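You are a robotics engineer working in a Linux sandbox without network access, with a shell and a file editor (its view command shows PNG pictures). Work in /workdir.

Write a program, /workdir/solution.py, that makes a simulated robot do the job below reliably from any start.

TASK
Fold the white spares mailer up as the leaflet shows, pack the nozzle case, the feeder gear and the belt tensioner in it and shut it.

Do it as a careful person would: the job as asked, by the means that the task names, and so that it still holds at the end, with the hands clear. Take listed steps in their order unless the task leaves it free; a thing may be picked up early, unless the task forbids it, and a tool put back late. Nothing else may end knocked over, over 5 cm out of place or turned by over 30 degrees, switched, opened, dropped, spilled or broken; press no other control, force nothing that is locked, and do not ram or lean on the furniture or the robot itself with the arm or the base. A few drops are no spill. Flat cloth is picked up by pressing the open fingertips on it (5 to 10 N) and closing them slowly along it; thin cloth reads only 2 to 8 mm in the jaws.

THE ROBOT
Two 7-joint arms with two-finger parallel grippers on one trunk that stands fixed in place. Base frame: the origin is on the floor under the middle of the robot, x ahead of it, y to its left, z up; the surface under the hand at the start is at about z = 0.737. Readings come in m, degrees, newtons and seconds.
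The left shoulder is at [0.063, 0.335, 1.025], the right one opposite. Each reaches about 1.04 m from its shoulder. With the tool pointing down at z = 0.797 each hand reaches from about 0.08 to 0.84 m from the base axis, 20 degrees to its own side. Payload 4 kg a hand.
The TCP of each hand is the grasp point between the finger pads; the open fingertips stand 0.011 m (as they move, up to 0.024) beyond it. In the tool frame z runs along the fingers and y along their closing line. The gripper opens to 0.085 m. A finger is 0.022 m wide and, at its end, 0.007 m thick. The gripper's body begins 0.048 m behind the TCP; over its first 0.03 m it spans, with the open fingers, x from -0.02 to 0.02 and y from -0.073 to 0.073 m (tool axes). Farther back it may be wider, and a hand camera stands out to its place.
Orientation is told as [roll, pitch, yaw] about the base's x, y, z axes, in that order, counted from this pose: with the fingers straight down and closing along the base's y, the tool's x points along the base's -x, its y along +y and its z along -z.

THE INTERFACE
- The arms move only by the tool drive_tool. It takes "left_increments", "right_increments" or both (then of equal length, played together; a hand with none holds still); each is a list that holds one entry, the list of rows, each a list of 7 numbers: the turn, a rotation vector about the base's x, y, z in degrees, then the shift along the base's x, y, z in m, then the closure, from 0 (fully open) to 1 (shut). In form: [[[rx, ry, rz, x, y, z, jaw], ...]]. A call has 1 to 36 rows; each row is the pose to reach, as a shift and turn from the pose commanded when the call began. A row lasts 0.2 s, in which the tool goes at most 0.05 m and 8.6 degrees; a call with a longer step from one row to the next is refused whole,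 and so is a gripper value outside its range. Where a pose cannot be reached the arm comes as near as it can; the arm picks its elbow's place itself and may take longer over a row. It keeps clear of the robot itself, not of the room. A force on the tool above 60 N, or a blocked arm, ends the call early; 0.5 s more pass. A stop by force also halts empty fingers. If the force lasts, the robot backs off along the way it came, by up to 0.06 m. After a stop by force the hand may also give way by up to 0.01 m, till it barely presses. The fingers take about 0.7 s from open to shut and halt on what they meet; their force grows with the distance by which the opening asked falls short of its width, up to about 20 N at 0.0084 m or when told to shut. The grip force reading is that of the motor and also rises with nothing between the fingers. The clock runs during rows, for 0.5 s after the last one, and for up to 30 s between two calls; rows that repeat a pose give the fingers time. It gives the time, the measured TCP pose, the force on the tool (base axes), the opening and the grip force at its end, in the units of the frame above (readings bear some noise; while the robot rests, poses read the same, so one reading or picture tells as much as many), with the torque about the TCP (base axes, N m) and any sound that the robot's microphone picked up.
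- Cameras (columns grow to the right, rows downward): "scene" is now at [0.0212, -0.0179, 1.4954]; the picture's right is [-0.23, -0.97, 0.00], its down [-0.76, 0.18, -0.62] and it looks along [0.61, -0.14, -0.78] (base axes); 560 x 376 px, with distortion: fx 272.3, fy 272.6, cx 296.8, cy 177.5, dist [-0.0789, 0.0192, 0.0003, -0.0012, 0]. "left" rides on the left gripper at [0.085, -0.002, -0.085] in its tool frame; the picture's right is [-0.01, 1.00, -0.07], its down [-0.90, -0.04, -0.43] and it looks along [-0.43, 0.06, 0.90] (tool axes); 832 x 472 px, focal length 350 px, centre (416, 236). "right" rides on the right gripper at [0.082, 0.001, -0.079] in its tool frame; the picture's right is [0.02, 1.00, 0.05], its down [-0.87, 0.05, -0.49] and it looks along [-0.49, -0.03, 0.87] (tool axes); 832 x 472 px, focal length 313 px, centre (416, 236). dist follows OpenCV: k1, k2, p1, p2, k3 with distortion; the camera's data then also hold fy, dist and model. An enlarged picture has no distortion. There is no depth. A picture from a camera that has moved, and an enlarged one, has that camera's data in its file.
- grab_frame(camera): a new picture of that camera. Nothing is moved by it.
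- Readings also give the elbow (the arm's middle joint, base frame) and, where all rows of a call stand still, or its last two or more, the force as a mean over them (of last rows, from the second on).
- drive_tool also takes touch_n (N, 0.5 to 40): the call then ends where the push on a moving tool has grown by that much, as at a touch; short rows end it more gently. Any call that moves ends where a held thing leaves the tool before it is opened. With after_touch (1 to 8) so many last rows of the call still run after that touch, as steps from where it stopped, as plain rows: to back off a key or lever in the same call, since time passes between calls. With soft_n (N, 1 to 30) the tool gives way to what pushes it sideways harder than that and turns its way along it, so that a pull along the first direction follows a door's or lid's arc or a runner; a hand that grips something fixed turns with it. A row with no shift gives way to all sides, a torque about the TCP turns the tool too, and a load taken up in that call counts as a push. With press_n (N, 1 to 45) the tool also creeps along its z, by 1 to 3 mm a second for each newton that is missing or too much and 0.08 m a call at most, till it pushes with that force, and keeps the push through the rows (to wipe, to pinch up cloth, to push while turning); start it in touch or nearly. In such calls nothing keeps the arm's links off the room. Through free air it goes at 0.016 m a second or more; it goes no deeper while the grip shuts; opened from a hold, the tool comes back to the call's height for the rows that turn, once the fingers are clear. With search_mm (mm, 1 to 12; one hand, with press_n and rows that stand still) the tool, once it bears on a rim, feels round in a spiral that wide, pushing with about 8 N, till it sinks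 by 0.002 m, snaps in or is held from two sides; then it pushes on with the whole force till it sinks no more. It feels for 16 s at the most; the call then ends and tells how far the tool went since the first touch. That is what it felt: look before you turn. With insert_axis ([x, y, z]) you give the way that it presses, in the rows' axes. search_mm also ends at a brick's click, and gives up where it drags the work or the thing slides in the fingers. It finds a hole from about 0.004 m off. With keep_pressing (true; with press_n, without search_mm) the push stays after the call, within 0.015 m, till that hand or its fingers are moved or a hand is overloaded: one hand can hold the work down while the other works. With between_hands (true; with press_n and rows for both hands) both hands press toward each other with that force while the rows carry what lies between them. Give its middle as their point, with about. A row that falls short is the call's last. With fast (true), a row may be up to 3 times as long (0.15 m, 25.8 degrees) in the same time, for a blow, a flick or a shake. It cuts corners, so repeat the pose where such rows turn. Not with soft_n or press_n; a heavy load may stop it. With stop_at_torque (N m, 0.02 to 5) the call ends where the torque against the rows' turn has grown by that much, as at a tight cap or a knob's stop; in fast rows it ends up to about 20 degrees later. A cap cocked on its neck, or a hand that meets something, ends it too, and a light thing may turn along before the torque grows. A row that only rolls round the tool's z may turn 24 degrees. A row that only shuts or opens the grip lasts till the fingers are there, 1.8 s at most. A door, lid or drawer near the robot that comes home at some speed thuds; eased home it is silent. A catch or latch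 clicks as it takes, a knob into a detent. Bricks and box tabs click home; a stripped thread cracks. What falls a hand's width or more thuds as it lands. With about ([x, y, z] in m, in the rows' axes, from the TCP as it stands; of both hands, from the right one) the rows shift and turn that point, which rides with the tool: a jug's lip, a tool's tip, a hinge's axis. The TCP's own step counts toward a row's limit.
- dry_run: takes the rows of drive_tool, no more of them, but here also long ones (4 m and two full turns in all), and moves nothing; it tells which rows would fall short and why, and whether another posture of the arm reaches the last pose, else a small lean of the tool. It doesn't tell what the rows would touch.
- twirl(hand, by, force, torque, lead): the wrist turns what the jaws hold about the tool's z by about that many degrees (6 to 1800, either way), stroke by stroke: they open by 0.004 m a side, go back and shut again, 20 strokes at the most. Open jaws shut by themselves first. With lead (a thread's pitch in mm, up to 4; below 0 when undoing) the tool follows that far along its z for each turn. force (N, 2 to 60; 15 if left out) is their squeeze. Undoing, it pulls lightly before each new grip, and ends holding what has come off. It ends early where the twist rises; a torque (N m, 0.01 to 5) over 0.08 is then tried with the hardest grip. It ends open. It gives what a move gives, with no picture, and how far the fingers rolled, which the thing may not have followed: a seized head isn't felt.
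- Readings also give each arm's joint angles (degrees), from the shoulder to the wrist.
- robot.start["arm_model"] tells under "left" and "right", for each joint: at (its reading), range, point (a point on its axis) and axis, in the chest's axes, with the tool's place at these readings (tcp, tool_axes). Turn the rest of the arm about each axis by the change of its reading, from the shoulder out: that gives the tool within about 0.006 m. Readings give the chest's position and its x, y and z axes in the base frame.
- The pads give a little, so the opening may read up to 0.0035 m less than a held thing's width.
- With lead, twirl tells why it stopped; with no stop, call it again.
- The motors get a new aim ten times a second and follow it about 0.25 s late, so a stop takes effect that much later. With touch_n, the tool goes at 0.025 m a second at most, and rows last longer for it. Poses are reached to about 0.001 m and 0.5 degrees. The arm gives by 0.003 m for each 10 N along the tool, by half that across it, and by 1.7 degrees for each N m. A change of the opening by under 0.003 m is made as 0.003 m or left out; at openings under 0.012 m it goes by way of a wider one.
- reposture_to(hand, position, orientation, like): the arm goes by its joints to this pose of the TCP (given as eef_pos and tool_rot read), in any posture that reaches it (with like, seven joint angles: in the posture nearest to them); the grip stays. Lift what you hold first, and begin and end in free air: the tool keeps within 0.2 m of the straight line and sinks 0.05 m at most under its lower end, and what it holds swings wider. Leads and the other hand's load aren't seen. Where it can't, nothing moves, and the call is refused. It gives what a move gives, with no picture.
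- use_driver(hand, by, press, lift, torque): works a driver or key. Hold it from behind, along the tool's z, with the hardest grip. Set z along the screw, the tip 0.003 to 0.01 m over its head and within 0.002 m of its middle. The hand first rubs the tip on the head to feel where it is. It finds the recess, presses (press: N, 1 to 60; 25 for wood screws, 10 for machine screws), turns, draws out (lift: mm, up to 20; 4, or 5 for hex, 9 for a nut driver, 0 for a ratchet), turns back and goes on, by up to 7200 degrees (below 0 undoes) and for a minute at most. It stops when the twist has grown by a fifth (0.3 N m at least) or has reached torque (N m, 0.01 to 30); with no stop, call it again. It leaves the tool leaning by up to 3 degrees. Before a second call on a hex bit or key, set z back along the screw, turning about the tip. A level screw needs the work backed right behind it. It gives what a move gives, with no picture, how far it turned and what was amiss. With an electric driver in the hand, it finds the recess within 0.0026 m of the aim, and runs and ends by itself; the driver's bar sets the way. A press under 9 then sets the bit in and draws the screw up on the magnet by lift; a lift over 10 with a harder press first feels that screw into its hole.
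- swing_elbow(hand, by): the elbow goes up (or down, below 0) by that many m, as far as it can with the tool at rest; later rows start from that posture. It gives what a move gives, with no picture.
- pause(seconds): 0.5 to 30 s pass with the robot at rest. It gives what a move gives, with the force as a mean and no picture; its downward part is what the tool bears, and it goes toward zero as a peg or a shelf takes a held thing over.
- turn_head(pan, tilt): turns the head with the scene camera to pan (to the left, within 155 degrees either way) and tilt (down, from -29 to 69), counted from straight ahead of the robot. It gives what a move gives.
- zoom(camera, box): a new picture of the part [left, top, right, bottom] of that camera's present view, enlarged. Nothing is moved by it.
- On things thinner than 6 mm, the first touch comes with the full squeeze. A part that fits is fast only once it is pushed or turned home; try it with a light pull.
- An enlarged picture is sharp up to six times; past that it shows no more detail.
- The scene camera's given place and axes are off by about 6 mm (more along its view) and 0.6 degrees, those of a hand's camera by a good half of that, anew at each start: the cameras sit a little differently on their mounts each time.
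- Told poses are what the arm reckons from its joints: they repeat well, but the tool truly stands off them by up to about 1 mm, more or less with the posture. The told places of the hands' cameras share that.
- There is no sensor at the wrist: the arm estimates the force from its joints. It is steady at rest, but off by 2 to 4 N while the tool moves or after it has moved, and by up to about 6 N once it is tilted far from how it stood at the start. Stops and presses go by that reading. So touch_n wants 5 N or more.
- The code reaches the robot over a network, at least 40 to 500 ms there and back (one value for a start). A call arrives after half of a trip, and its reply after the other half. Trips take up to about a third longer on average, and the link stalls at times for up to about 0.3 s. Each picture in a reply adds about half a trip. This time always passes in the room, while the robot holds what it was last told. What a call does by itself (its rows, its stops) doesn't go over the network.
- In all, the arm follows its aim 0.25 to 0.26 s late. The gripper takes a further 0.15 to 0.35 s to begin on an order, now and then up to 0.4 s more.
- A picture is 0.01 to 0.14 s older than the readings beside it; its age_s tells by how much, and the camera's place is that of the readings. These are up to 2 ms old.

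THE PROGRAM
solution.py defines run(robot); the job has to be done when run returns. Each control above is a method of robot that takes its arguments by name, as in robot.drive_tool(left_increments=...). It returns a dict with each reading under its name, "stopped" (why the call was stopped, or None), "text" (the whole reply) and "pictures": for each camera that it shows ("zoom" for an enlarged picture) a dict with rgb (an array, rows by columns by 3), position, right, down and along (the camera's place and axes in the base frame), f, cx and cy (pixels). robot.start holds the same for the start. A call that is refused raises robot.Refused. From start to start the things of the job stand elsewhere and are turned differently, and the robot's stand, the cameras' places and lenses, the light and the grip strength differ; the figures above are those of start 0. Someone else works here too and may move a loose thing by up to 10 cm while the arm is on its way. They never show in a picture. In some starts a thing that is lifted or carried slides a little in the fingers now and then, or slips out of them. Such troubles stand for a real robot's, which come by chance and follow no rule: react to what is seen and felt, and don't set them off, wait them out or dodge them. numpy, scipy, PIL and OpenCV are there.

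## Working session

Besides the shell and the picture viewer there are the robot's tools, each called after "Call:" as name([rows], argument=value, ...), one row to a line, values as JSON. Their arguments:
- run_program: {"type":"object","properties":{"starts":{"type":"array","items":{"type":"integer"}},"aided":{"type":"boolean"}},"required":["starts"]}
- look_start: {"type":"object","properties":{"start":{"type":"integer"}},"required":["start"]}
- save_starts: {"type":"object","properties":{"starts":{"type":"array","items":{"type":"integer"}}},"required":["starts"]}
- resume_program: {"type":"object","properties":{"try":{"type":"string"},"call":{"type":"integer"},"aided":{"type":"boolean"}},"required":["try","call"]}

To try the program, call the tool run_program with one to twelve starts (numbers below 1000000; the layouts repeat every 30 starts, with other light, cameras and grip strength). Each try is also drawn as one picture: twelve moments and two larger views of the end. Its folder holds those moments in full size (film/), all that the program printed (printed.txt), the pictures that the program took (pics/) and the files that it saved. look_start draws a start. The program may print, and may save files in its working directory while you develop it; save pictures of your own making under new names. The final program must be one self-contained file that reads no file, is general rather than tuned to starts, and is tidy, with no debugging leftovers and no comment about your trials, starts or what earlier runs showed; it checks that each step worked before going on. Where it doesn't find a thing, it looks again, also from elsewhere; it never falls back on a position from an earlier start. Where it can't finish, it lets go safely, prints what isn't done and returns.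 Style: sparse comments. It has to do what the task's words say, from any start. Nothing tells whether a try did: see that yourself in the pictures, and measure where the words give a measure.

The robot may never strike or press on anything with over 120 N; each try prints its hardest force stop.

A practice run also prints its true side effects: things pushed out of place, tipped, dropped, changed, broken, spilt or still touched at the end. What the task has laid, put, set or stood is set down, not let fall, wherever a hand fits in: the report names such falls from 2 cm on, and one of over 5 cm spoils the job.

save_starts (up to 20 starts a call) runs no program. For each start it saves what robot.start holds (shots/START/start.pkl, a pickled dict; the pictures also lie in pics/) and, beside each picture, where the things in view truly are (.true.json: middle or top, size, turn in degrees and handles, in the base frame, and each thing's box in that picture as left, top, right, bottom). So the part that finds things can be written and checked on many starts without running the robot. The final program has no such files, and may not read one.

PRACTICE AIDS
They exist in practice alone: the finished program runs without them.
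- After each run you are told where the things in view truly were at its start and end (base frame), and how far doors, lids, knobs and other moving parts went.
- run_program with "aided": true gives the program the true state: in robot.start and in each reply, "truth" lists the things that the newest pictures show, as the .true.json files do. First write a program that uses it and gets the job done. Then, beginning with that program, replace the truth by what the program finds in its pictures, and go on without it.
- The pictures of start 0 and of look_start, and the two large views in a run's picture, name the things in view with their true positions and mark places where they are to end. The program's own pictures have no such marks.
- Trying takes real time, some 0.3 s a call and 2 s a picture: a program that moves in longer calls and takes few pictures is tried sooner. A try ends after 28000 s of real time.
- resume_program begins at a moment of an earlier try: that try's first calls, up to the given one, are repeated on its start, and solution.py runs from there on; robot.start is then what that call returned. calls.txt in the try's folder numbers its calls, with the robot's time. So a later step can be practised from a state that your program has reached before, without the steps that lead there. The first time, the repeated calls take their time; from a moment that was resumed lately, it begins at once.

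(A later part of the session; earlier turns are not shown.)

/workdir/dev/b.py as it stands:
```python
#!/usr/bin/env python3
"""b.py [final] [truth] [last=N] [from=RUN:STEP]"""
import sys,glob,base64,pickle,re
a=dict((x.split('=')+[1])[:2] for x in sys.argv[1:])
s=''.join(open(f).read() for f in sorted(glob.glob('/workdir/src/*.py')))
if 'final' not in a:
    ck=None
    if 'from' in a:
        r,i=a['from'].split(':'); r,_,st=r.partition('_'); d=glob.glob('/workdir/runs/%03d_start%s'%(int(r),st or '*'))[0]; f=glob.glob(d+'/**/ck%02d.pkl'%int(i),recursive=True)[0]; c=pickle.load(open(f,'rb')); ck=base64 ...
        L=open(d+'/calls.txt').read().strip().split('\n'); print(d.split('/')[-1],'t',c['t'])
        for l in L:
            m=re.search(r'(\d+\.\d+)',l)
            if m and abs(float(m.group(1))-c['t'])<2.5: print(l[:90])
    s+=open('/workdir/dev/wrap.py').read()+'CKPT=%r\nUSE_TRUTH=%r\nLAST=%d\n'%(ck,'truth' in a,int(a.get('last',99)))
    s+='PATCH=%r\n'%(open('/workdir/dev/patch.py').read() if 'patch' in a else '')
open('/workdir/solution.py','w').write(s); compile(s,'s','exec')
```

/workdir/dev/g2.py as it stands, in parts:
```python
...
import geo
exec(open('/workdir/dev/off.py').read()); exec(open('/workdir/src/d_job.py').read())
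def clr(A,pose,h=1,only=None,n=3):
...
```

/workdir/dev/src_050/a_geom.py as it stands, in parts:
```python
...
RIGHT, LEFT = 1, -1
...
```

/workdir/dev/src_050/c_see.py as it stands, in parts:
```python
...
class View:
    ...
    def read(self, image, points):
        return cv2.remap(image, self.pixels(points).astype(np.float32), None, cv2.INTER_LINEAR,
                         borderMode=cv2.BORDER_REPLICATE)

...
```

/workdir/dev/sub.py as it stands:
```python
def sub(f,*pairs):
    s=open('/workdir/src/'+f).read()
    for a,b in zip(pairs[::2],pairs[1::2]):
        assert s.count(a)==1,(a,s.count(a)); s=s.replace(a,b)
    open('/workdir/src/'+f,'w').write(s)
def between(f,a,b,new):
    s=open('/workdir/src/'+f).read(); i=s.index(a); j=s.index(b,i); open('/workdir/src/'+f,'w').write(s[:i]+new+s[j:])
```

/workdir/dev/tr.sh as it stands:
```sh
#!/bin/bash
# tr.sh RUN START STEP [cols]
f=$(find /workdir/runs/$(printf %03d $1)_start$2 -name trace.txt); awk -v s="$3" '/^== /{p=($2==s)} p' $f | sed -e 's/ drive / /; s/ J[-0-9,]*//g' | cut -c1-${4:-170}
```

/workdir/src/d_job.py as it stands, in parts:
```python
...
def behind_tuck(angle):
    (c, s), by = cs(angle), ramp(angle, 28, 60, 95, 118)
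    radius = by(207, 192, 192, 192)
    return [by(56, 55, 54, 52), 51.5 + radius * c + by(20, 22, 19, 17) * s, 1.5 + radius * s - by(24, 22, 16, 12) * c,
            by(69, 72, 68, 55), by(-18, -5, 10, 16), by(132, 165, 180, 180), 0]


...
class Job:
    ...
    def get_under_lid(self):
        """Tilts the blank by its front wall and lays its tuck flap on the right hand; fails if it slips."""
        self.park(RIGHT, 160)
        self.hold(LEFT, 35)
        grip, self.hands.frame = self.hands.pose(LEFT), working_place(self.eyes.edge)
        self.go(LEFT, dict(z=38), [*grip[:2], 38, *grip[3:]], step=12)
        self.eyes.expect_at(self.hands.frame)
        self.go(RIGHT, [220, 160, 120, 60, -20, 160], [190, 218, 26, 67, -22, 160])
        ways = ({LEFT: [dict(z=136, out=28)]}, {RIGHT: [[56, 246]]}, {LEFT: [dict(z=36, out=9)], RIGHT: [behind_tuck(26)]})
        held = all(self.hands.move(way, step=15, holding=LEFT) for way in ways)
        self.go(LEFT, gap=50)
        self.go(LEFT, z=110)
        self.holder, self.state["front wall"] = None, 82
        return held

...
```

Call:
run_program(starts=[73,59,72], aided=true)

```text
start 73: the program ran to its end; ended at 338 s after 162 calls; force stops 0; side effects: spares front is still touched; picture: runs/052_start73/film.png
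truly, at the start (base frame, m): white spares mailer middle [0.601, -0.016, 0.743], turned 134.0 degrees; nozzle case middle [0.535, 0.204, 0.749], turned -58.0 degrees; white spares mailer inside top [0.598, -0.019, 0.744], turned 134.0 degrees; feeder gear middle [0.609, -0.32, 0.749], turned 64.0 degrees; belt tensioner middle [0.558, -0.358, 0.75], turned -55.0 degrees; white spares mailer right wall top middle [0.485, 0.102, 0.743], turned to -0.0 degrees (shut 90.0, open 0.0); white spares mailer right outer wall middle [0.511, 0.075, 0.743], turned to -0.0 degrees (shut 90.0, open 0.0); white spares mailer right inner wall middle [0.459, 0.129, 0.743], turned to -0.0 degrees (shut 90.0, open 0.0); white spares mailer right back ear middle [0.461, 0.005, 0.743], turned to 0.0 degrees (shut 90.0, open 0.0); white spares mailer right lid wing middle [0.404, -0.058, 0.743], turned to 0.0 degrees (shut 90.0, open 0.0); white spares mailer right front ear middle [0.583, 0.123, 0.743], turned to -0.0 degrees (shut 90.0, open 0.0); white spares mailer back wall middle [0.539, -0.077, 0.743], turned to -0.0 degrees (shut 90.0, open 0.0); white spares mailer left lid wing middle [0.554, -0.212, 0.743], turned to 0.0 degrees (shut 90.0, open 0.0); white spares mailer lid middle [0.478, -0.135, 0.743], turned to -0.0 degrees (shut 90.0, open 0.0); white spares mailer front wall middle [0.662, 0.043, 0.743], turned to 0.0 degrees (shut 90.0, open 0.0); white spares mailer tuck flap middle [0.42, -0.192, 0.743], turned to -0.0 degrees (shut 90.0, open 0.0)
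truly, at the end (base frame, m): white spares mailer middle [0.544, 0.004, 0.743], turned -89.0 degrees; nozzle case middle [0.593, 0.347, 0.749], turned -58.0 degrees; white spares mailer inside top [0.548, 0.004, 0.744], turned -89.0 degrees; feeder gear middle [0.683, -0.36, 0.749], turned 64.0 degrees; belt tensioner middle [0.558, -0.358, 0.75], turned -55.0 degrees; white spares mailer front wall middle [0.492, 0.003, 0.777], turned to 89.7 degrees (shut 90.0, open 0.0); white spares mailer left front ear middle [0.491, 0.115, 0.776], turned to -0.9 degrees (shut 90.0, open 0.0); white spares mailer left outer wall middle [0.542, 0.132, 0.743], turned to 0.2 degrees (shut 90.0, open 0.0); white spares mailer back wall middle [0.608, 0.004, 0.775], turned to 69.3 degrees (shut 90.0, open 0.0); white spares mailer right inner wall middle [0.547, -0.199, 0.743], turned to 0.1 degrees (shut 90.0, open 0.0); white spares mailer left back ear middle [0.608, 0.117, 0.773], turned to -6.2 degrees (shut 90.0, open 0.0); white spares mailer left wall top middle [0.542, 0.169, 0.743], turned to -0.4 degrees (shut 90.0, open 0.0); white spares mailer right wall top middle [0.546, -0.162, 0.743], turned to 0.5 degrees (shut 90.0, open 0.0); white spares mailer right lid wing middle [0.638, -0.103, 0.854], turned to 1.0 degrees (shut 90.0, open 0.0); white spares mailer right front ear middle [0.516, -0.088, 0.776], turned to 87.4 degrees (shut 90.0, open 0.0); white spares mailer right outer wall middle [0.546, -0.124, 0.743], turned to 0.1 degrees (shut 90.0, open 0.0)
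truly, parts that move: white spares mailer right wall top turns from 90 (shut) to 0 (open) degrees: -0 at the start, -0 to 0.5 on the way, 0.5 at the end; white spares mailer right outer wall turns from 90 (shut) to 0 (open) degrees: -0 at the start, -0 to 0.1 on the way, 0.1 at the end; white spares mailer right inner wall turns from 90 (shut) to 0 (open) degrees: -0 at the start, -0 to 0.1 on the way, 0.1 at the end; white spares mailer right back ear turns from 90 (shut) to 0 (open) degrees: 0 at the start, -19.2 to 153.1 on the way, 89.2 at the end; white spares mailer right lid wing turns from 90 (shut) to 0 (open) degrees: 0 at the start, 0 to 1 on the way, 1 at the end; white spares mailer right front ear turns from 90 (shut) to 0 (open) degrees: -0 at the start, -14.8 to 150 on the way, 87.4 at the end; white spares mailer back wall turns from 90 (shut) to 0 (open) degrees: -0 at the start, -0 to 144.9 on the way, 69.3 at the end; white spares mailer left lid wing turns from 90 (shut) to 0 (open) degrees: 0 at the start, 0 to 1.4 on the way, 1 at the end
The mailer is folded, packed and shut.
t338 Fmax 28

start 59: the program ran to its end; ended at 289 s after 153 calls; force stops 0; side effects: spares front is still touched; picture: runs/052_start59/film.png
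truly, at the start (base frame, m): white spares mailer middle [0.61, -0.132, 0.738], turned -69.0 degrees; nozzle case middle [0.695, 0.182, 0.744], turned 80.0 degrees; white spares mailer inside top [0.614, -0.13, 0.739], turned -69.0 degrees; feeder gear middle [0.703, -0.411, 0.745], turned 31.0 degrees; belt tensioner middle [0.487, -0.321, 0.744], turned 66.0 degrees; white spares mailer left inner wall middle [0.537, 0.057, 0.738], turned to -0.0 degrees (shut 90.0, open 0.0); white spares mailer left wall top middle [0.55, 0.023, 0.738], turned to -0.0 degrees (shut 90.0, open 0.0); white spares mailer left outer wall middle [0.564, -0.012, 0.738], turned to -0.0 degrees (shut 90.0, open 0.0); white spares mailer left back ear middle [0.648, 0.004, 0.738], turned to 0.0 degrees (shut 90.0, open 0.0); white spares mailer left front ear middle [0.49, -0.057, 0.738], turned to -0.0 degrees (shut 90.0, open 0.0); white spares mailer right front ear middle [0.571, -0.267, 0.738], turned to -0.0 degrees (shut 90.0, open 0.0); white spares mailer left lid wing middle [0.73, 0.029, 0.738], turned to 0.0 degrees (shut 90.0, open 0.0); white spares mailer front wall middle [0.53, -0.163, 0.738], turned to 0.0 degrees (shut 90.0, open 0.0); white spares mailer right outer wall middle [0.656, -0.251, 0.738], turned to -0.0 degrees (shut 90.0, open 0.0); white spares mailer back wall middle [0.69, -0.101, 0.738], turned to -0.0 degrees (shut 90.0, open 0.0); white spares mailer right wall top middle [0.669, -0.287, 0.738], turned to -0.0 degrees (shut 90.0, open 0.0)
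truly, at the end (base frame, m): white spares mailer middle [0.537, 0.007, 0.738], turned -89.0 degrees; nozzle case middle [0.601, 0.348, 0.744], turned 81.0 degrees; white spares mailer inside top [0.541, 0.007, 0.739], turned -89.0 degrees; belt tensioner middle [0.531, -0.36, 0.744], turned 66.0 degrees; white spares mailer front wall middle [0.485, 0.006, 0.772], turned to 89.6 degrees (shut 90.0, open 0.0); white spares mailer left front ear middle [0.484, 0.119, 0.771], turned to -0.7 degrees (shut 90.0, open 0.0); white spares mailer left outer wall middle [0.535, 0.135, 0.738], turned to 0.3 degrees (shut 90.0, open 0.0); white spares mailer right inner wall middle [0.539, -0.196, 0.739], turned to 0.1 degrees (shut 90.0, open 0.0); white spares mailer back wall middle [0.601, 0.008, 0.77], turned to 69.1 degrees (shut 90.0, open 0.0); white spares mailer left back ear middle [0.601, 0.12, 0.768], turned to -5.9 degrees (shut 90.0, open 0.0); white spares mailer left wall top middle [0.535, 0.173, 0.738], turned to -0.4 degrees (shut 90.0, open 0.0); white spares mailer right wall top middle [0.539, -0.159, 0.738], turned to 0.8 degrees (shut 90.0, open 0.0); white spares mailer right lid wing middle [0.631, -0.099, 0.848], turned to 0.9 degrees (shut 90.0, open 0.0); white spares mailer right front ear middle [0.509, -0.084, 0.771], turned to 87.5 degrees (shut 90.0, open 0.0); white spares mailer right outer wall middle [0.539, -0.121, 0.738], turned to 0.1 degrees (shut 90.0, open 0.0); white spares mailer right back ear middle [0.58, -0.084, 0.777], turned to 86.8 degrees (shut 90.0, open 0.0)
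truly, parts that move: white spares mailer left inner wall turns from 90 (shut) to 0 (open) degrees: -0 at the start, -0 to 0.5 on the way, 0.4 at the end; white spares mailer left wall top turns from 90 (shut) to 0 (open) degrees: -0 at the start, -0.5 to -0 on the way, -0.4 at the end; white spares mailer left outer wall turns from 90 (shut) to 0 (open) degrees: -0 at the start, -0 to 1.2 on the way, 0.3 at the end; white spares mailer left back ear turns from 90 (shut) to 0 (open) degrees: 0 at the start, -18.9 to 0 on the way, -5.9 at the end; white spares mailer left front ear turns from 90 (shut) to 0 (open) degrees: -0 at the start, -14.7 to -0 on the way, -0.7 at the end; white spares mailer right front ear turns from 90 (shut) to 0 (open) degrees: -0 at the start, -14.7 to 149.8 on the way, 87.5 at the end; white spares mailer left lid wing turns from 90 (shut) to 0 (open) degrees: 0 at the start, 0 to 1.4 on the way, 1 at the end; white spares mailer front wall turns from 90 (shut) to 0 (open) degrees: 0 at the start, 0 to 142.1 on the way, 89.6 at the end
The mailer is folded, packed and shut.
t288 Fmax 30

start 72: the program ran to its end; ended at 341 s after 157 calls; force stops 0; side effects: spares front is still touched; picture: runs/052_start72/film.png
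truly, at the start (base frame, m): white spares mailer middle [0.609, 0.087, 0.74], turned -99.0 degrees; nozzle case middle [0.773, -0.238, 0.747], turned -125.0 degrees; white spares mailer inside top [0.613, 0.087, 0.741], turned -99.0 degrees; feeder gear middle [0.625, 0.365, 0.746], turned -127.0 degrees; belt tensioner middle [0.673, -0.244, 0.746], turned -146.0 degrees; white spares mailer left front ear middle [0.543, 0.212, 0.74], turned to -0.0 degrees (shut 90.0, open 0.0); white spares mailer front wall middle [0.524, 0.101, 0.74], turned to -0.0 degrees (shut 90.0, open 0.0); white spares mailer left outer wall middle [0.629, 0.214, 0.74], turned to -0.0 degrees (shut 90.0, open 0.0); white spares mailer left wall top middle [0.635, 0.251, 0.74], turned to -0.0 degrees (shut 90.0, open 0.0); white spares mailer left inner wall middle [0.641, 0.288, 0.74], turned to -0.0 degrees (shut 90.0, open 0.0); white spares mailer left back ear middle [0.71, 0.185, 0.74], turned to 0.0 degrees (shut 90.0, open 0.0); white spares mailer right front ear middle [0.508, -0.011, 0.74], turned to -0.0 degrees (shut 90.0, open 0.0); white spares mailer back wall middle [0.694, 0.074, 0.74], turned to -0.0 degrees (shut 90.0, open 0.0); white spares mailer right outer wall middle [0.589, -0.039, 0.74], turned to -0.0 degrees (shut 90.0, open 0.0); white spares mailer left lid wing middle [0.794, 0.167, 0.74], turned to 0.0 degrees (shut 90.0, open 0.0); white spares mailer right wall top middle [0.583, -0.076, 0.74], turned to -0.0 degrees (shut 90.0, open 0.0)
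truly, at the end (base frame, m): white spares mailer middle [0.597, 0.005, 0.74], turned -90.0 degrees; nozzle case middle [0.721, -0.392, 0.747], turned -95.0 degrees; white spares mailer inside top [0.601, 0.005, 0.741], turned -90.0 degrees; feeder gear middle [0.601, 0.392, 0.746], turned -127.0 degrees; belt tensioner middle [0.613, -0.346, 0.746], turned -146.0 degrees; white spares mailer front wall middle [0.545, 0.005, 0.774], turned to 89.8 degrees (shut 90.0, open 0.0); white spares mailer left front ear middle [0.545, 0.117, 0.773], turned to -0.7 degrees (shut 90.0, open 0.0); white spares mailer left outer wall middle [0.597, 0.133, 0.74], turned to 0.4 degrees (shut 90.0, open 0.0); white spares mailer right inner wall middle [0.597, -0.198, 0.741], turned to 0.1 degrees (shut 90.0, open 0.0); white spares mailer back wall middle [0.661, 0.005, 0.772], turned to 69.3 degrees (shut 90.0, open 0.0); white spares mailer left back ear middle [0.662, 0.117, 0.77], turned to -5.9 degrees (shut 90.0, open 0.0); white spares mailer left wall top middle [0.597, 0.171, 0.74], turned to -0.5 degrees (shut 90.0, open 0.0); white spares mailer right wall top middle [0.597, -0.161, 0.74], turned to 0.9 degrees (shut 90.0, open 0.0); white spares mailer right lid wing middle [0.69, -0.102, 0.851], turned to 1.0 degrees (shut 90.0, open 0.0); white spares mailer right front ear middle [0.568, -0.086, 0.773], turned to 87.9 degrees (shut 90.0, open 0.0); white spares mailer right outer wall middle [0.597, -0.123, 0.74], turned to 0.0 degrees (shut 90.0, open 0.0)
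truly, parts that move: white spares mailer left front ear turns from 90 (shut) to 0 (open) degrees: -0 at the start, -11.9 to -0 on the way, -0.7 at the end; white spares mailer front wall turns from 90 (shut) to 0 (open) degrees: -0 at the start, -0 to 140.8 on the way, 89.8 at the end; white spares mailer left outer wall turns from 90 (shut) to 0 (open) degrees: -0 at the start, -0 to 1 on the way, 0.4 at the end; white spares mailer left wall top turns from 90 (shut) to 0 (open) degrees: -0 at the start, -0.5 to 1 on the way, -0.5 at the end; white spares mailer left inner wall turns from 90 (shut) to 0 (open) degrees: -0 at the start, -0 to 1 on the way, 0.5 at the end; white spares mailer left back ear turns from 90 (shut) to 0 (open) degrees: 0 at the start, -18.6 to 0 on the way, -5.9 at the end; white spares mailer right front ear turns from 90 (shut) to 0 (open) degrees: -0 at the start, -11.9 to 150.3 on the way, 87.9 at the end; white spares mailer back wall turns from 90 (shut) to 0 (open) degrees: -0 at the start, -0 to 144.7 on the way, 69.3 at the end
The mailer is folded, packed and shut.
t340 Fmax 24
```

```bash
cd /workdir; for s in 59 72; do dev/tr.sh 52 $s 4 | sed -n 8,30p | cut -c1-170; echo; done; python3 dev/sum.py 52 | cut -c1-220
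```

```text
  look t166 #10 ok 187/13 err -0.2,-1.0,-0.4
t167 get_under_lid:1075 L 35,-52,37 w3 F-1,-1,-0 | -1,0,4 y0 t2  fw=89
t171 get_under_lid:1077 R 191,218,27 w0 F-1,1,-1 | -1,0,4 y0 t2 
t173 <genexpr>:1079 L 34,-52,136 w3 F-1,1,0 | 14,-3,103 y0 t27  fw=72
t175 <genexpr>:1079 R 57,246,27 w0 F1,-2,-0 | 13,-3,103 y0 t27 
t178 <genexpr>:1079 R 56,246,72 w0 F2,2,-1 L 35,-52,36 w3 F-2,-2,0 | -2,-6,26 y0 t25  bw=3 fw=115 rw=4
t179 get_under_lid:1080 L 35,-52,36 w50 F-1,-1,-0 | -4,-4,15 y0 t15  fw=86 l=2 rw=1
t180 get_under_lid:1081 L 35,-52,110 w50 F-0,-0,-0 | -5,-3,15 y0 t15  fw=83
t188 break_back_crease:1088 L 15,-31,110 w83 F-1,-1,1 | -5,-3,15 y0 t15 
t190 break_back_crease:1088 L 15,4,19 w83 F-1,-2,1 | -6,-3,14 y1 t14 
t191 break_back_crease:1088 L 14,6,5 w86 F-4,-4,23 | -6,-1,2 y1 t0  bw=18 l=11 t=2
t196 break_back_crease:1089 R 54,53,194 w0 F1,-0,-2 L 15,6,5 w86 F-4,-3,22 | -6,-1,2 y1 t0  bw=87 l=9
t198 pause break_back_crease:1090 L 15,6,5 w86 F-4,-3,22 | -6,-1,2 y1 t0 
t202 break_back_crease:1091 R 149,211,98 w0 F1,-1,-2 L 15,6,5 w86 F-5,-4,23 | -6,-1,2 y1 t0  bw=42 l=1
t209 break_back_crease:1095 L 175,-6,94 w71 F-1,-0,-0 | -6,-2,2 y1 t0 
t211 break_back_crease:1095 L 175,0,79 w71 F-0,-0,0 | -6,-2,2 y1 t0 
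t212 pause view:580 | -6,-2,2 y1 t0 
  look t212 #11 ok 299/44 err -0.2,-1.2,-0.1
t214 fold_back:1103 L 160,-0,20 w71 F-1,1,1 | -1,0,2 y0 t0 
t216 fold_back:1103 L 159,1,6 w72 F-3,-5,28 | -1,0,2 y0 t0 
t221 fold_back:1104 R 53,-24,178 w0 F-1,-1,-1 L 159,1,6 w72 F-3,-5,28 | -1,0,2 y0 t0  bw=112 l=7
t223 fold_back:1105 R 30,20,77 w0 F2,0,1 L 159,1,6 w72 F-2,-5,29 | -1,0,2 y0 t0  bw=119 l=3
t225 fold_back:1106 R 23,-7,56 w0 F3,6,8 L 159,1,6 w72 F-2,-4,29 | -1,-1,2 y0 t0  bw=141 lbe=-6 l=8 rbe=-6

  look t203 #10 ok 186/15 err 0.6,0.7,-0.1
t205 get_under_lid:1075 L 35,-52,38 w3 F1,2,0 | -0,-1,5 y0 t1 
t208 get_under_lid:1077 R 190,218,26 w0 F-0,2,3 | -0,-1,4 y0 t2  fw=88
t210 <genexpr>:1079 L 34,-52,136 w3 F-1,1,1 | 15,-3,103 y0 t27  fw=72
t214 <genexpr>:1079 R 56,246,26 w0 F1,3,1 | 14,-3,103 y0 t26 
t216 <genexpr>:1079 R 56,246,72 w0 F1,2,-0 L 34,-52,35 w3 F-2,1,1 | -0,-5,26 y0 t25  bw=3 fw=115 rw=3
t218 get_under_lid:1080 L 34,-52,35 w50 F-1,1,-0 | -1,-5,27 y-1 t25  fw=94
t219 get_under_lid:1081 L 34,-52,110 w50 F0,2,-1 | -3,-11,15 y0 t15  fw=82 l=2 rw=1
t227 break_back_crease:1088 L 16,-31,109 w83 F-1,1,0 | -3,-11,15 y0 t15 
t229 break_back_crease:1088 L 15,4,20 w84 F-0,1,2 | -3,-11,14 y0 t13 
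t230 break_back_crease:1088 L 14,6,6 w86 F-4,-3,22 | -4,-9,2 y0 t0  bw=17 l=11 t=3
t235 break_back_crease:1089 R 53,54,194 w0 F2,2,2 L 14,6,6 w86 F-4,-3,23 | -4,-9,2 y0 t0  bw=84 l=9
t238 pause break_back_crease:1090 L 14,6,6 w86 F-4,-2,23 | -4,-9,2 y0 t0 
t242 break_back_crease:1091 R 149,212,96 w0 F1,3,2 L 14,6,6 w86 F-4,-2,23 | -3,-9,2 y0 t0  bw=41 l=1
t250 break_back_crease:1095 L 175,-5,94 w70 F-1,2,0 | -4,-12,2 y0 t0 
t252 break_back_crease:1095 L 175,-1,80 w70 F-1,0,0 | -4,-12,2 y0 t0 
t253 pause view:580 | -4,-12,2 y0 t0 
  look t253 #11 ok 300/43 err 1.0,0.3,0.2
t256 fold_back:1103 L 160,-1,19 w70 F-1,1,0 | 0,-1,2 y-0 t0 
t257 fold_back:1103 L 159,1,5 w75 F-1,-3,24 | 0,-1,2 y-0 t0 
t263 fold_back:1104 R 52,-23,177 w0 F1,1,1 L 159,1,5 w75 F-1,-2,24 | 0,-1,2 y-0 t0  l=7
t265 fold_back:1105 R 29,22,76 w0 F1,2,1 L 159,1,5 w75 F-1,-3,24 | 0,-1,2 y-0 t0  bw=118 l=3
t268 fold_back:1106 R 22,-7,57 w0 F3,6,10 L 159,1,5 w75 F-1,-3,24 | 0,-1,2 y-0 t0  bw=141 lbe=-6 l=7 rbe=-6

052_start59 calls 8 30 3 8 28 7 | last  rfe=87(88) lbe=-0(-6)
    
052_start72 calls 8 34 3 8 28 7 | last  rfe=89(88) lbe=-0(-6)
    
052_start73 calls 8 34 6 8 28 7 | last  rfe=87(87) lbe=-0(-6)
    
```

```bash
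cd /workdir && cat > /tmp/e.py <<'E'
exec(open('dev/sub.py').read())
sub('d_job.py','''        ways = ({LEFT: [dict(z=136, out=28)]}, {RIGHT: [[56, 246]]}, {LEFT: [dict(z=36, out=9)], RIGHT: [behind_tuck(26)]})
''','''        ways = ({LEFT: [dict(z=136, out=28)]}, {RIGHT: [[56, 246]]},
                {LEFT: [dict(y=-59, z=36, out=9)], RIGHT: [behind_tuck(26)]})
''')
E
python3 /tmp/e.py; cat > dev/patch.py <<'E'
mv=H.move; cnt=[0]
def m2(ways,step=35,holding=None,mv=mv,cnt=cnt,**o):
    if holding:
        cnt[0]+=1
        if cnt[0]==1:
            mv({LEFT:[dict(z=100,out=18),dict(gap=14),dict(gap=14),dict(gap=14)]},15); mv({LEFT:[dict(gap=0)]*4})
        if cnt[0]==4:
            mv({LEFT:[dict(gap=14)]*4},15); mv({LEFT:[dict(gap=0)]*4}); return False
    return mv(ways,step,holding,**o)
H.move=m2
E
python3 dev/b.py from=52_59:4 last=4 patch
```

```text
052_start59 t 154.5
87 152.8 s pause
88 152.8 s grab_frame
89 153.0 s zoom
90 154.5 s drive_tool
```

Call:
resume_program(try="052_start59", call=90, aided=true)

```text
start 59: the program ran to its end; ended at 311 s after 88 calls; force stops 0; side effects: none; picture: runs/053_start59/film.png
truly, at the start (base frame, m): white spares mailer middle [0.61, -0.132, 0.738], turned -69.0 degrees; nozzle case middle [0.695, 0.182, 0.744], turned 80.0 degrees; white spares mailer inside top [0.614, -0.13, 0.739], turned -69.0 degrees; feeder gear middle [0.703, -0.411, 0.745], turned 31.0 degrees; belt tensioner middle [0.487, -0.321, 0.744], turned 66.0 degrees; white spares mailer left inner wall middle [0.537, 0.057, 0.738], turned to -0.0 degrees (shut 90.0, open 0.0); white spares mailer left wall top middle [0.55, 0.023, 0.738], turned to -0.0 degrees (shut 90.0, open 0.0); white spares mailer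 left outer wall middle [0.564, -0.012, 0.738], turned to -0.0 degrees (shut 90.0, open 0.0); white spares mailer left back ear middle [0.648, 0.004, 0.738], turned to 0.0 degrees (shut 90.0, open 0.0); white spares mailer left front ear middle [0.49, -0.057, 0.738], turned to -0.0 degrees (shut 90.0, open 0.0); white spares mailer right front ear middle [0.571, -0.267, 0.738], turned to -0.0 degrees (shut 90.0, open 0.0); white spares mailer left lid wing middle [0.73, 0.029, 0.738], turned to 0.0 degrees (shut 90.0, open 0.0); white spares mailer front wall middle [0.53, -0.163, 0.738], turned to 0.0 degrees (shut 90.0, open 0.0); white spares mailer right outer wall middle [0.656, -0.251, 0.738], turned to -0.0 degrees (shut 90.0, open 0.0); white spares mailer back wall middle [0.69, -0.101, 0.738], turned to -0.0 degrees (shut 90.0, open 0.0); white spares mailer right wall top middle [0.669, -0.287, 0.738], turned to -0.0 degrees (shut 90.0, open 0.0)
truly, at the end (base frame, m): white spares mailer middle [0.531, 0.003, 0.738], turned -89.0 degrees; nozzle case middle [0.601, 0.348, 0.744], turned 81.0 degrees; white spares mailer inside top [0.535, 0.003, 0.739], turned -89.0 degrees; belt tensioner middle [0.531, -0.36, 0.744], turned 66.0 degrees; white spares mailer left lid wing middle [0.595, 0.111, 0.855], turned to 1.0 degrees (shut 90.0, open 0.0); white spares mailer left front ear middle [0.473, 0.114, 0.77], turned to -0.8 degrees (shut 90.0, open 0.0); white spares mailer left wall top middle [0.529, 0.168, 0.738], turned to -0.5 degrees (shut 90.0, open 0.0); white spares mailer left inner wall middle [0.528, 0.205, 0.738], turned to 0.5 degrees (shut 90.0, open 0.0); white spares mailer left back ear middle [0.588, 0.116, 0.77], turned to -6.3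 degrees (shut 90.0, open 0.0); white spares mailer left outer wall middle [0.529, 0.131, 0.738], turned to 0.0 degrees (shut 90.0, open 0.0); white spares mailer lid middle [0.597, 0.003, 0.856], turned to 1.4 degrees (shut 90.0, open 0.0); white spares mailer right lid wing middle [0.598, -0.104, 0.855], turned to 0.9 degrees (shut 90.0, open 0.0); white spares mailer right inner wall middle [0.534, -0.2, 0.738], turned to 0.0 degrees (shut 90.0, open 0.0); white spares mailer front wall middle [0.475, 0.002, 0.771], turned to 82.1 degrees (shut 90.0, open 0.0); white spares mailer back wall middle [0.587, 0.003, 0.772], turned to 82.6 degrees (shut 90.0, open 0.0); white spares mailer tuck flap middle [0.605, 0.004, 0.936], turned to 1.1 degrees (shut 90.0, open 0.0)
truly, parts that move: white spares mailer left inner wall turns from 90 (shut) to 0 (open) degrees: -0 at the start, -0 to 0.8 on the way, 0.5 at the end; white spares mailer left wall top turns from 90 (shut) to 0 (open) degrees: -0 at the start, -0.5 to 1 on the way, -0.5 at the end; white spares mailer left outer wall turns from 90 (shut) to 0 (open) degrees: -0 at the start, -0.1 to 0.9 on the way, 0 at the end; white spares mailer left back ear turns from 90 (shut) to 0 (open) degrees: 0 at the start, -19.3 to 0.5 on the way, -6.3 at the end; white spares mailer left front ear turns from 90 (shut) to 0 (open) degrees: -0 at the start, -14.7 to -0 on the way, -0.8 at the end; white spares mailer right front ear turns from 90 (shut) to 0 (open) degrees: -0 at the start, -14.7 to -0 on the way, -0.8 at the end; white spares mailer left lid wing turns from 90 (shut) to 0 (open) degrees: 0 at the start, 0 to 1.4 on the way, 1 at the end; white spares mailer front wall turns from 90 (shut) to 0 (open) degrees: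 0 at the start, 0 to 142.1 on the way, 82.1 at the end
The mailer is folded, packed and shut.
t311 Fmax 27
```

```bash
cd /workdir && dev/tr.sh 53 59 4 | grep -v "pause\|hold:\|grasp" | sed -n 4,42p | cut -c1-150
```

```text
  look t162 #0 ok 259/15 err 0.7,-0.8,-0.4
t164 m2:9 L 36,-52,34 w56 F-0,-1,0 | -1,-1,2 y0 t0 
t165 m2:9 L 35,-51,34 w3 F-1,-0,-0 | -2,0,2 y0 t0  fw=90
  look t165 #1 ok 186/14 err 0.1,-1.0,-0.6
t167 m2:9 L 34,-52,38 w3 F-2,-1,-1 | -1,0,4 y0 t2 
t170 m2:9 R 191,219,26 w0 F1,-1,-1 | -1,-1,4 y0 t2  fw=88
t173 m2:6 L 34,-52,99 w14 F-1,-0,0 | -0,-2,2 y-3 t0  fw=78
t175 m2:6 L 34,-52,100 w0 F-0,-0,0 | -0,-2,2 y-3 t0 
t176 m2:9 L 35,-53,136 w0 F-0,-1,0 | -0,-2,2 y-3 t0 
t177 m2:9 L 35,-52,135 w50 F-1,-1,0 | -0,-2,2 y-3 t0 
t178 m2:9 L 34,-52,109 w50 F-1,1,1 | -0,-2,2 y-3 t0 
t179 m2:9 R 190,225,25 w0 F1,-1,-1 | -0,-2,2 y-3 t0 
t185 m2:9 L 175,-1,79 w69 F-1,-0,1 | -0,-2,2 y-3 t0 
  look t186 #2 ok 329/42 err 0.4,-1.3,-0.2
t190 m2:9 R 250,-40,170 w0 F1,1,-0 | -1,-0,2 y0 t0 
t192 m2:9 L 45,-57,110 w56 F-0,-1,0 | -1,-0,2 y0 t0 
  look t193 #3 ok 254/19 err -0.0,-1.5,-0.1
t194 m2:9 L 35,-51,33 w56 F-1,-0,0 | -2,-0,2 y0 t0 
t196 m2:9 L 35,-51,34 w3 F-0,-1,1 | -2,-0,2 y0 t0  fw=90
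  look t196 #4 ok 195/14 err -0.1,-1.5,-0.3
t197 m2:9 L 35,-52,38 w3 F-0,0,-1 | -2,0,5 y0 t1 
t200 m2:9 R 190,219,25 w0 F1,-1,-3 | -2,0,4 y0 t1 
t202 m2:9 L 35,-52,137 w3 F0,0,-0 | 13,-3,103 y0 t27  fw=72
t204 m2:9 R 56,246,24 w0 F1,-1,0 | 13,-3,103 y0 t26 
t206 m2:8 L 35,-51,136 w14 F-0,-0,-0 | 1,-6,16 y-3 t16  bw=2 fw=75 rw=2
t208 m2:8 L 35,-51,136 w0 F-0,-0,-0 | 1,-6,16 y-3 t16 
t209 m2:9 L 35,-52,135 w50 F-1,0,-0 | 1,-6,16 y-3 t16 
t210 m2:9 L 35,-52,109 w50 F-1,-1,0 | 1,-6,16 y-3 t16 
t212 m2:9 R 190,226,25 w0 F1,0,-2 | 8,-25,2 y-14 t0  bw=0
t218 m2:9 L 175,-0,79 w71 F-1,-0,1 | 8,-25,2 y-14 t0 
  look t219 #5 BAD 28/338 err 24.1,8.2,11.0
  look t223 #6 ok 408/109 err 0.5,-1.2,0.0 fw=82(75)
t227 m2:9 R 250,-39,170 w0 F1,0,-2 | -1,-1,2 y-0 t0 
t228 m2:9 L 46,-57,110 w56 F-1,-0,-1 | -1,-1,2 y-0 t0 
  look t229 #7 ok 273/14 err 0.1,-1.6,0.1
t231 m2:9 L 35,-52,33 w56 F-1,-2,0 | -1,-0,2 y-0 t0 
t233 m2:9 L 35,-51,34 w3 F-0,-0,-2 | -1,-0,2 y-0 t0  fw=90
  look t233 #8 ok 209/15 err 0.2,-1.2,0.0
t234 m2:9 L 34,-52,38 w3 F-1,-1,-0 | -0,-1,4 y0 t1 
```

```bash
cd /workdir; cp -r src dev/src_053; python3 dev/b.py final; python3 -m pyflakes solution.py 2>&1 | head; grep -n '#\|"""' solution.py | grep -v "# ---" | sed -n 1,200p | cut -c1-150 | head -75; awk 'length>125' solution.py | wc -l; grep -n "open(\|pickle\|truth\|print(" solution.py
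```

```text
python3.13: No module named pyflakes
1:"""Fold the spares mailer, pack the three spares in it and shut it.
5:"""
18:    """A step did not go as planned."""
43:    """Gives a function that interpolates, at x, the values that it is handed for the knots."""
48:    """A frame on the table; unturned, its y points away from the robot."""
72:    """For each panel: parent, a point on its crease, the way away from the crease, outline."""
101:    """Rotations and shifts that take the panels from the flat cut to the folded mailer."""
112:    """The planes that bound each panel (normal, offset, whether cut), and points along its edges."""
132:    """The mailer in the base frame, for a state that holds its place and its creases' angles."""
142:        """Whether the rays from the eye through the points first meet a face of the card."""
163:    """How far the fingertips stand beyond the TCP at this opening."""
179:    """The pose in which shut fingers lie against a card that has this middle point and normal."""
205:        """Elbow-up joint angles for a pose, and whether they reach it with room to spare."""
224:    """Moves the hands through poses given in a frame on the table.
228:    """
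272:        """Fills in rows between way points: whole poses, their first values, or dicts of changes."""
286:        """Gives False where a touch ends the move, or where the holding hand turns out empty."""
319:        """Shuts the fingers and gives the width at which they come to rest."""
324:        """Lowers the hand till it touches, and gives the height of its fingertips."""
338:        """In free air: restores the usual posture where the wrist has flipped."""
346:        """Balls (x, y, z, radius) that cover both arms."""
365:CAMERA_SPREADS = (7, 7, 12, 0.6, 0.6, 0.6, 2.5, 2.5)  # shift and turn on its mount, shift of its arm
376:    """A picture with its camera, whose told place is corrected by the figures in a state."""
408:        """Whether the points lie in the picture and clear of the arms."""
417:        """The marks at which white should meet dark, whether it does within reach, and where."""
437:    """Adjusts the figures named in spreads so that the model's edges lie on those in the views."""
466:    """How many marks of these panels are found in the views, and how many are missed."""
473:    """Sets the mailer's place in the state to that at which its outline matches the view best."""
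492:    """A frame at the nearest point of the table's edge: the line at which its colour ends in all the views."""
520:    """Where a spare lies, with x along its length."""
528:    """Looks for a spare by its colour, on the table or in the mailer."""
541:        if name == "nozzle case" and view.camera == "scene":  # its top is mostly a white label
553:        if name == "belt tensioner":  # its black wheel stands out at the end away from its grey screw
562:    """Keeps the state: the mailer's place, its creases' angles and the cameras' corrections."""
602:        """Corrects the cameras' places from several views of the flat blank."""
630:        """Brings the state up to date; the creases named, and half-folded ones, may stand at any angle."""
647:CORNER = np.array([145.0, 65.0, 0.0])  # where a fingertip fits between an ear and a side wall
658:    """Where the blank lies square to the robot, with its front wall over the table's edge."""
668:    """The corner for the right fingertip, the left one opposite, and the places the blank goes through."""
692:    """Points that the blank and the fingertips pass on the way to the table's edge."""
734:    """The pose that has the inner fingertip at this place by a side wall."""
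775:    """One fingertip on the lid, the other on the tuck flap."""
822:        """Looks with the scene camera and these hands' cameras; gives the angles of the creases named."""
893:        """The cost of the best grip on a spare, its hand and its pose."""
915:        """Takes a spare and gives the hand and its pose, or None if it got nothing."""
964:        """Moves a spare off the swept points, turned so that it can be gripped for packing."""
994:        """The pose with the shut fingertips at this corner of the blank, leaning as reach demands."""
1026:        """Pinches the front wall with this hand."""
1071:        """Tilts the blank by its front wall and lays its tuck flap on the right hand; fails if it slips."""
1141:        """Raises the outer wall, curls the inner wall over the ears, and gives whether its tab clicked home."""
1155:        for depth in (3, -2, -6):  # the palm bears on the wall's top and drives the tab into its slot
1185:        """A spare's place in the mailer's frame, and its extent from side to side."""
1201:        """Draws a spare that lies close by a side wall out into the open."""
1215:        """Sets a spare down in the tray; gives its place and width if it stayed in the fingers till then."""
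1233:        """Pushes a spare in the tray toward the nearer side wall, till its far side is at the limit."""
1243:        """Gets a spare into the tray, and gives the side on which it ends."""
1269:        """The spares lie side by side, clear of where the lid's wings and its tuck flap come down."""
1329:            self.go(RIGHT, y=-62, step=3)  # the tuck flap has pushed the front wall outward
0
1346:                print(f"The {NAME[h]} hand could not be drawn back.")
1356:            print(f"Stopped: {trouble}. Not done: " + "; ".join(name for name, _ in steps[i:]) + ".")
1358:    print("The mailer is folded, packed and shut.")
```

Call:
run_program(starts=[200,201,202,203,204,205,206,207,208,209])

```text
start 200: the program ran to its end; ended at 827 s after 397 calls; force stops 0; side effects: none; picture: runs/054_start200/film.png
truly, at the start (base frame, m): white spares mailer middle [0.57, 0.001, 0.742], turned -113.0 degrees; nozzle case middle [0.656, -0.369, 0.749], turned -112.0 degrees; white spares mailer inside top [0.574, 0.0, 0.744], turned -113.0 degrees; feeder gear middle [0.771, 0.238, 0.749], turned 48.0 degrees; belt tensioner middle [0.527, -0.294, 0.749], turned 35.0 degrees; white spares mailer left front ear middle [0.536, 0.138, 0.742], turned to -0.0 degrees (shut 90.0, open 0.0); white spares mailer right inner wall middle [0.492, -0.186, 0.742], turned to -0.0 degrees (shut 90.0, open 0.0); white spares mailer left outer wall middle [0.62, 0.119, 0.742], turned to -0.0 degrees (shut 90.0, open 0.0); white spares mailer left wall top middle [0.635, 0.154, 0.742], turned to -0.0 degrees (shut 90.0, open 0.0); white spares mailer left inner wall middle [0.649, 0.188, 0.742], turned to -0.0 degrees (shut 90.0, open 0.0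); white spares mailer right wall top middle [0.506, -0.152, 0.742], turned to -0.0 degrees (shut 90.0, open 0.0); white spares mailer front wall middle [0.491, 0.034, 0.742], turned to -0.0 degrees (shut 90.0, open 0.0); white spares mailer right outer wall middle [0.521, -0.117, 0.742], turned to -0.0 degrees (shut 90.0, open 0.0); white spares mailer right back ear middle [0.605, -0.135, 0.742], turned to 0.0 degrees (shut 90.0, open 0.0); white spares mailer left back ear middle [0.692, 0.072, 0.742], turned to 0.0 degrees (shut 90.0, open 0.0); white spares mailer right lid wing middle [0.685, -0.164, 0.742], turned to 0.0 degrees (shut 90.0, open 0.0)
truly, at the end (base frame, m): white spares mailer middle [0.552, 0.004, 0.742], turned -89.0 degrees; white spares mailer right wall top middle [0.553, -0.087, 0.812], turned to 90.3 degrees (shut 90.0, open 0.0); white spares mailer left wall top middle [0.55, 0.094, 0.812], turned to 88.6 degrees (shut 90.0, open 0.0); white spares mailer right outer wall middle [0.553, -0.09, 0.777], turned to 89.6 degrees (shut 90.0, open 0.0); white spares mailer right front ear middle [0.524, -0.087, 0.776], turned to 89.5 degrees (shut 90.0, open 0.0); white spares mailer left outer wall middle [0.55, 0.097, 0.777], turned to 89.6 degrees (shut 90.0, open 0.0); white spares mailer left front ear middle [0.521, 0.093, 0.776], turned to 89.4 degrees (shut 90.0, open 0.0); white spares mailer right inner wall middle [0.553, -0.083, 0.778], turned to 89.1 degrees (shut 90.0, open 0.0); white spares mailer right lid wing middle [0.555, -0.077, 0.784], turned to 93.9 degrees (shut 90.0, open 0.0); white spares mailer left inner wall middle [0.55, 0.09, 0.778], turned to 90.8 degrees (shut 90.0, open 0.0); white spares mailer left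 lid wing middle [0.553, 0.084, 0.784], turned to 93.8 degrees (shut 90.0, open 0.0); white spares mailer lid middle [0.552, 0.004, 0.809], turned to 91.5 degrees (shut 90.0, open 0.0); white spares mailer front wall middle [0.5, 0.003, 0.777], turned to 89.3 degrees (shut 90.0, open 0.0); white spares mailer tuck flap middle [0.503, 0.003, 0.776], turned to 88.1 degrees (shut 90.0, open 0.0); white spares mailer back wall middle [0.602, 0.004, 0.777], turned to 91.1 degrees (shut 90.0, open 0.0)
truly, parts that move: white spares mailer left front ear turns from 90 (shut) to 0 (open) degrees: -0 at the start, -12.4 to 149.7 on the way, 89.4 at the end; white spares mailer right inner wall turns from 90 (shut) to 0 (open) degrees: -0 at the start, -0 to 109.2 on the way, 89.1 at the end; white spares mailer left outer wall turns from 90 (shut) to 0 (open) degrees: -0 at the start, -0 to 90.4 on the way, 89.6 at the end; white spares mailer left wall top turns from 90 (shut) to 0 (open) degrees: -0 at the start, -0.5 to 88.8 on the way, 88.6 at the end; white spares mailer left inner wall turns from 90 (shut) to 0 (open) degrees: -0 at the start, -0 to 110.4 on the way, 90.8 at the end; white spares mailer right wall top turns from 90 (shut) to 0 (open) degrees: -0 at the start, -0 to 90.8 on the way, 90.3 at the end; white spares mailer front wall turns from 90 (shut) to 0 (open) degrees: -0 at the start, -0 to 141 on the way, 89.3 at the end; white spares mailer right outer wall turns from 90 (shut) to 0 (open) degrees: -0 at the start, -0 to 90.4 on the way, 89.6 at the end
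The mailer is folded, packed and shut.

start 201: the program ran to its end; ended at 769 s after 366 calls; force stops 0; side effects: none; picture: runs/054_start201/film.png
truly, at the start (base frame, m): white spares mailer middle [0.596, -0.07, 0.743], turned -84.0 degrees; nozzle case middle [0.775, 0.205, 0.75], turned 95.0 degrees; white spares mailer inside top [0.6, -0.069, 0.745], turned -84.0 degrees; feeder gear middle [0.678, -0.369, 0.751], turned 49.0 degrees; belt tensioner middle [0.565, -0.376, 0.75], turned 6.0 degrees; white spares mailer left front ear middle [0.5, 0.033, 0.743], turned to -0.0 degrees (shut 90.0, open 0.0); white spares mailer right front ear middle [0.524, -0.191, 0.743], turned to -0.0 degrees (shut 90.0, open 0.0); white spares mailer right inner wall middle [0.618, -0.271, 0.743], turned to -0.0 degrees (shut 90.0, open 0.0); white spares mailer left inner wall middle [0.574, 0.132, 0.743], turned to -0.0 degrees (shut 90.0, open 0.0); white spares mailer right wall top middle [0.614, -0.234, 0.743], turned to -0.0 degrees (shut 90.0, open 0.0); white spares mailer left wall top middle [0.578, 0.095, 0.743], turned to -0.0 degrees (shut 90.0, open 0.0); white spares mailer left outer wall middle [0.582, 0.058, 0.743], turned to -0.0 degrees (shut 90.0, open 0.0); white spares mailer right outer wall middle [0.61, -0.197, 0.743], turned to -0.0 degrees (shut 90.0, open 0.0); white spares mailer front wall middle [0.511, -0.079, 0.743], turned to -0.0 degrees (shut 90.0, open 0.0); white spares mailer left back ear middle [0.668, 0.052, 0.743], turned to 0.0 degrees (shut 90.0, open 0.0); white spares mailer right back ear middle [0.692, -0.172, 0.743], turned to 0.0 degrees (shut 90.0, open 0.0)
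truly, at the end (base frame, m): white spares mailer middle [0.582, 0.003, 0.743], turned -88.0 degrees; white spares mailer right wall top middle [0.585, -0.087, 0.813], turned to 90.1 degrees (shut 90.0, open 0.0); white spares mailer left wall top middle [0.58, 0.093, 0.813], turned to 88.5 degrees (shut 90.0, open 0.0); white spares mailer right front ear middle [0.556, -0.088, 0.777], turned to 89.5 degrees (shut 90.0, open 0.0); white spares mailer right outer wall middle [0.585, -0.09, 0.778], turned to 89.6 degrees (shut 90.0, open 0.0); white spares mailer left outer wall middle [0.58, 0.097, 0.778], turned to 89.6 degrees (shut 90.0, open 0.0); white spares mailer left front ear middle [0.551, 0.092, 0.777], turned to 89.5 degrees (shut 90.0, open 0.0); white spares mailer right inner wall middle [0.585, -0.083, 0.779], turned to 89.3 degrees (shut 90.0, open 0.0); white spares mailer right lid wing middle [0.587, -0.077, 0.785], turned to 94.0 degrees (shut 90.0, open 0.0); white spares mailer left inner wall middle [0.58, 0.09, 0.779], turned to 90.9 degrees (shut 90.0, open 0.0); white spares mailer left lid wing middle [0.582, 0.084, 0.785], turned to 93.3 degrees (shut 90.0, open 0.0); white spares mailer lid middle [0.583, 0.003, 0.81], turned to 91.5 degrees (shut 90.0, open 0.0); white spares mailer front wall middle [0.531, 0.002, 0.778], turned to 89.4 degrees (shut 90.0, open 0.0); white spares mailer tuck flap middle [0.534, 0.002, 0.777], turned to 88.1 degrees (shut 90.0, open 0.0); white spares mailer back wall middle [0.633, 0.005, 0.778], turned to 91.0 degrees (shut 90.0, open 0.0)
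truly, parts that move: white spares mailer left front ear turns from 90 (shut) to 0 (open) degrees: -0 at the start, -12.3 to 150.8 on the way, 89.5 at the end; white spares mailer right front ear turns from 90 (shut) to 0 (open) degrees: -0 at the start, -12.3 to 150.5 on the way, 89.5 at the end; white spares mailer right inner wall turns from 90 (shut) to 0 (open) degrees: -0 at the start, -0 to 108.9 on the way, 89.3 at the end; white spares mailer left inner wall turns from 90 (shut) to 0 (open) degrees: -0 at the start, -0 to 110.4 on the way, 90.9 at the end; white spares mailer right wall top turns from 90 (shut) to 0 (open) degrees: -0 at the start, -0 to 90.7 on the way, 90.1 at the end; white spares mailer left wall top turns from 90 (shut) to 0 (open) degrees: -0 at the start, -0.4 to 88.7 on the way, 88.5 at the end; white spares mailer left outer wall turns from 90 (shut) to 0 (open) degrees: -0 at the start, -0 to 90.3 on the way, 89.6 at the end; white spares mailer right outer wall turns from 90 (shut) to 0 (open) degrees: -0 at the start, -0 to 90.3 on the way, 89.6 at the end
The mailer is folded, packed and shut.

start 202: the program ran to its end; ended at 827 s after 380 calls; force stops 0; side effects: none; picture: runs/054_start202/film.png
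truly, at the start (base frame, m): white spares mailer middle [0.559, 0.068, 0.736], turned -79.0 degrees; nozzle case middle [0.605, 0.41, 0.743], turned 161.0 degrees; white spares mailer inside top [0.563, 0.068, 0.738], turned -79.0 degrees; feeder gear middle [0.683, -0.118, 0.742], turned -111.0 degrees; belt tensioner middle [0.794, -0.097, 0.743], turned 109.0 degrees; white spares mailer left inner wall middle [0.52, 0.266, 0.736], turned to -0.0 degrees (shut 90.0, open 0.0); white spares mailer left wall top middle [0.527, 0.23, 0.736], turned to -0.0 degrees (shut 90.0, open 0.0); white spares mailer left outer wall middle [0.535, 0.193, 0.736], turned to -0.0 degrees (shut 90.0, open 0.0); white spares mailer left back ear middle [0.621, 0.194, 0.736], turned to 0.0 degrees (shut 90.0, open 0.0); white spares mailer left lid wing middle [0.705, 0.206, 0.736], turned to 0.0 degrees (shut 90.0, open 0.0); white spares mailer left front ear middle [0.455, 0.162, 0.736], turned to -0.0 degrees (shut 90.0, open 0.0); white spares mailer back wall middle [0.644, 0.084, 0.736], turned to -0.0 degrees (shut 90.0, open 0.0); white spares mailer lid middle [0.727, 0.101, 0.736], turned to -0.0 degrees (shut 90.0, open 0.0); white spares mailer front wall middle [0.475, 0.051, 0.736], turned to 0.0 degrees (shut 90.0, open 0.0); white spares mailer tuck flap middle [0.806, 0.116, 0.736], turned to -0.0 degrees (shut 90.0, open 0.0)
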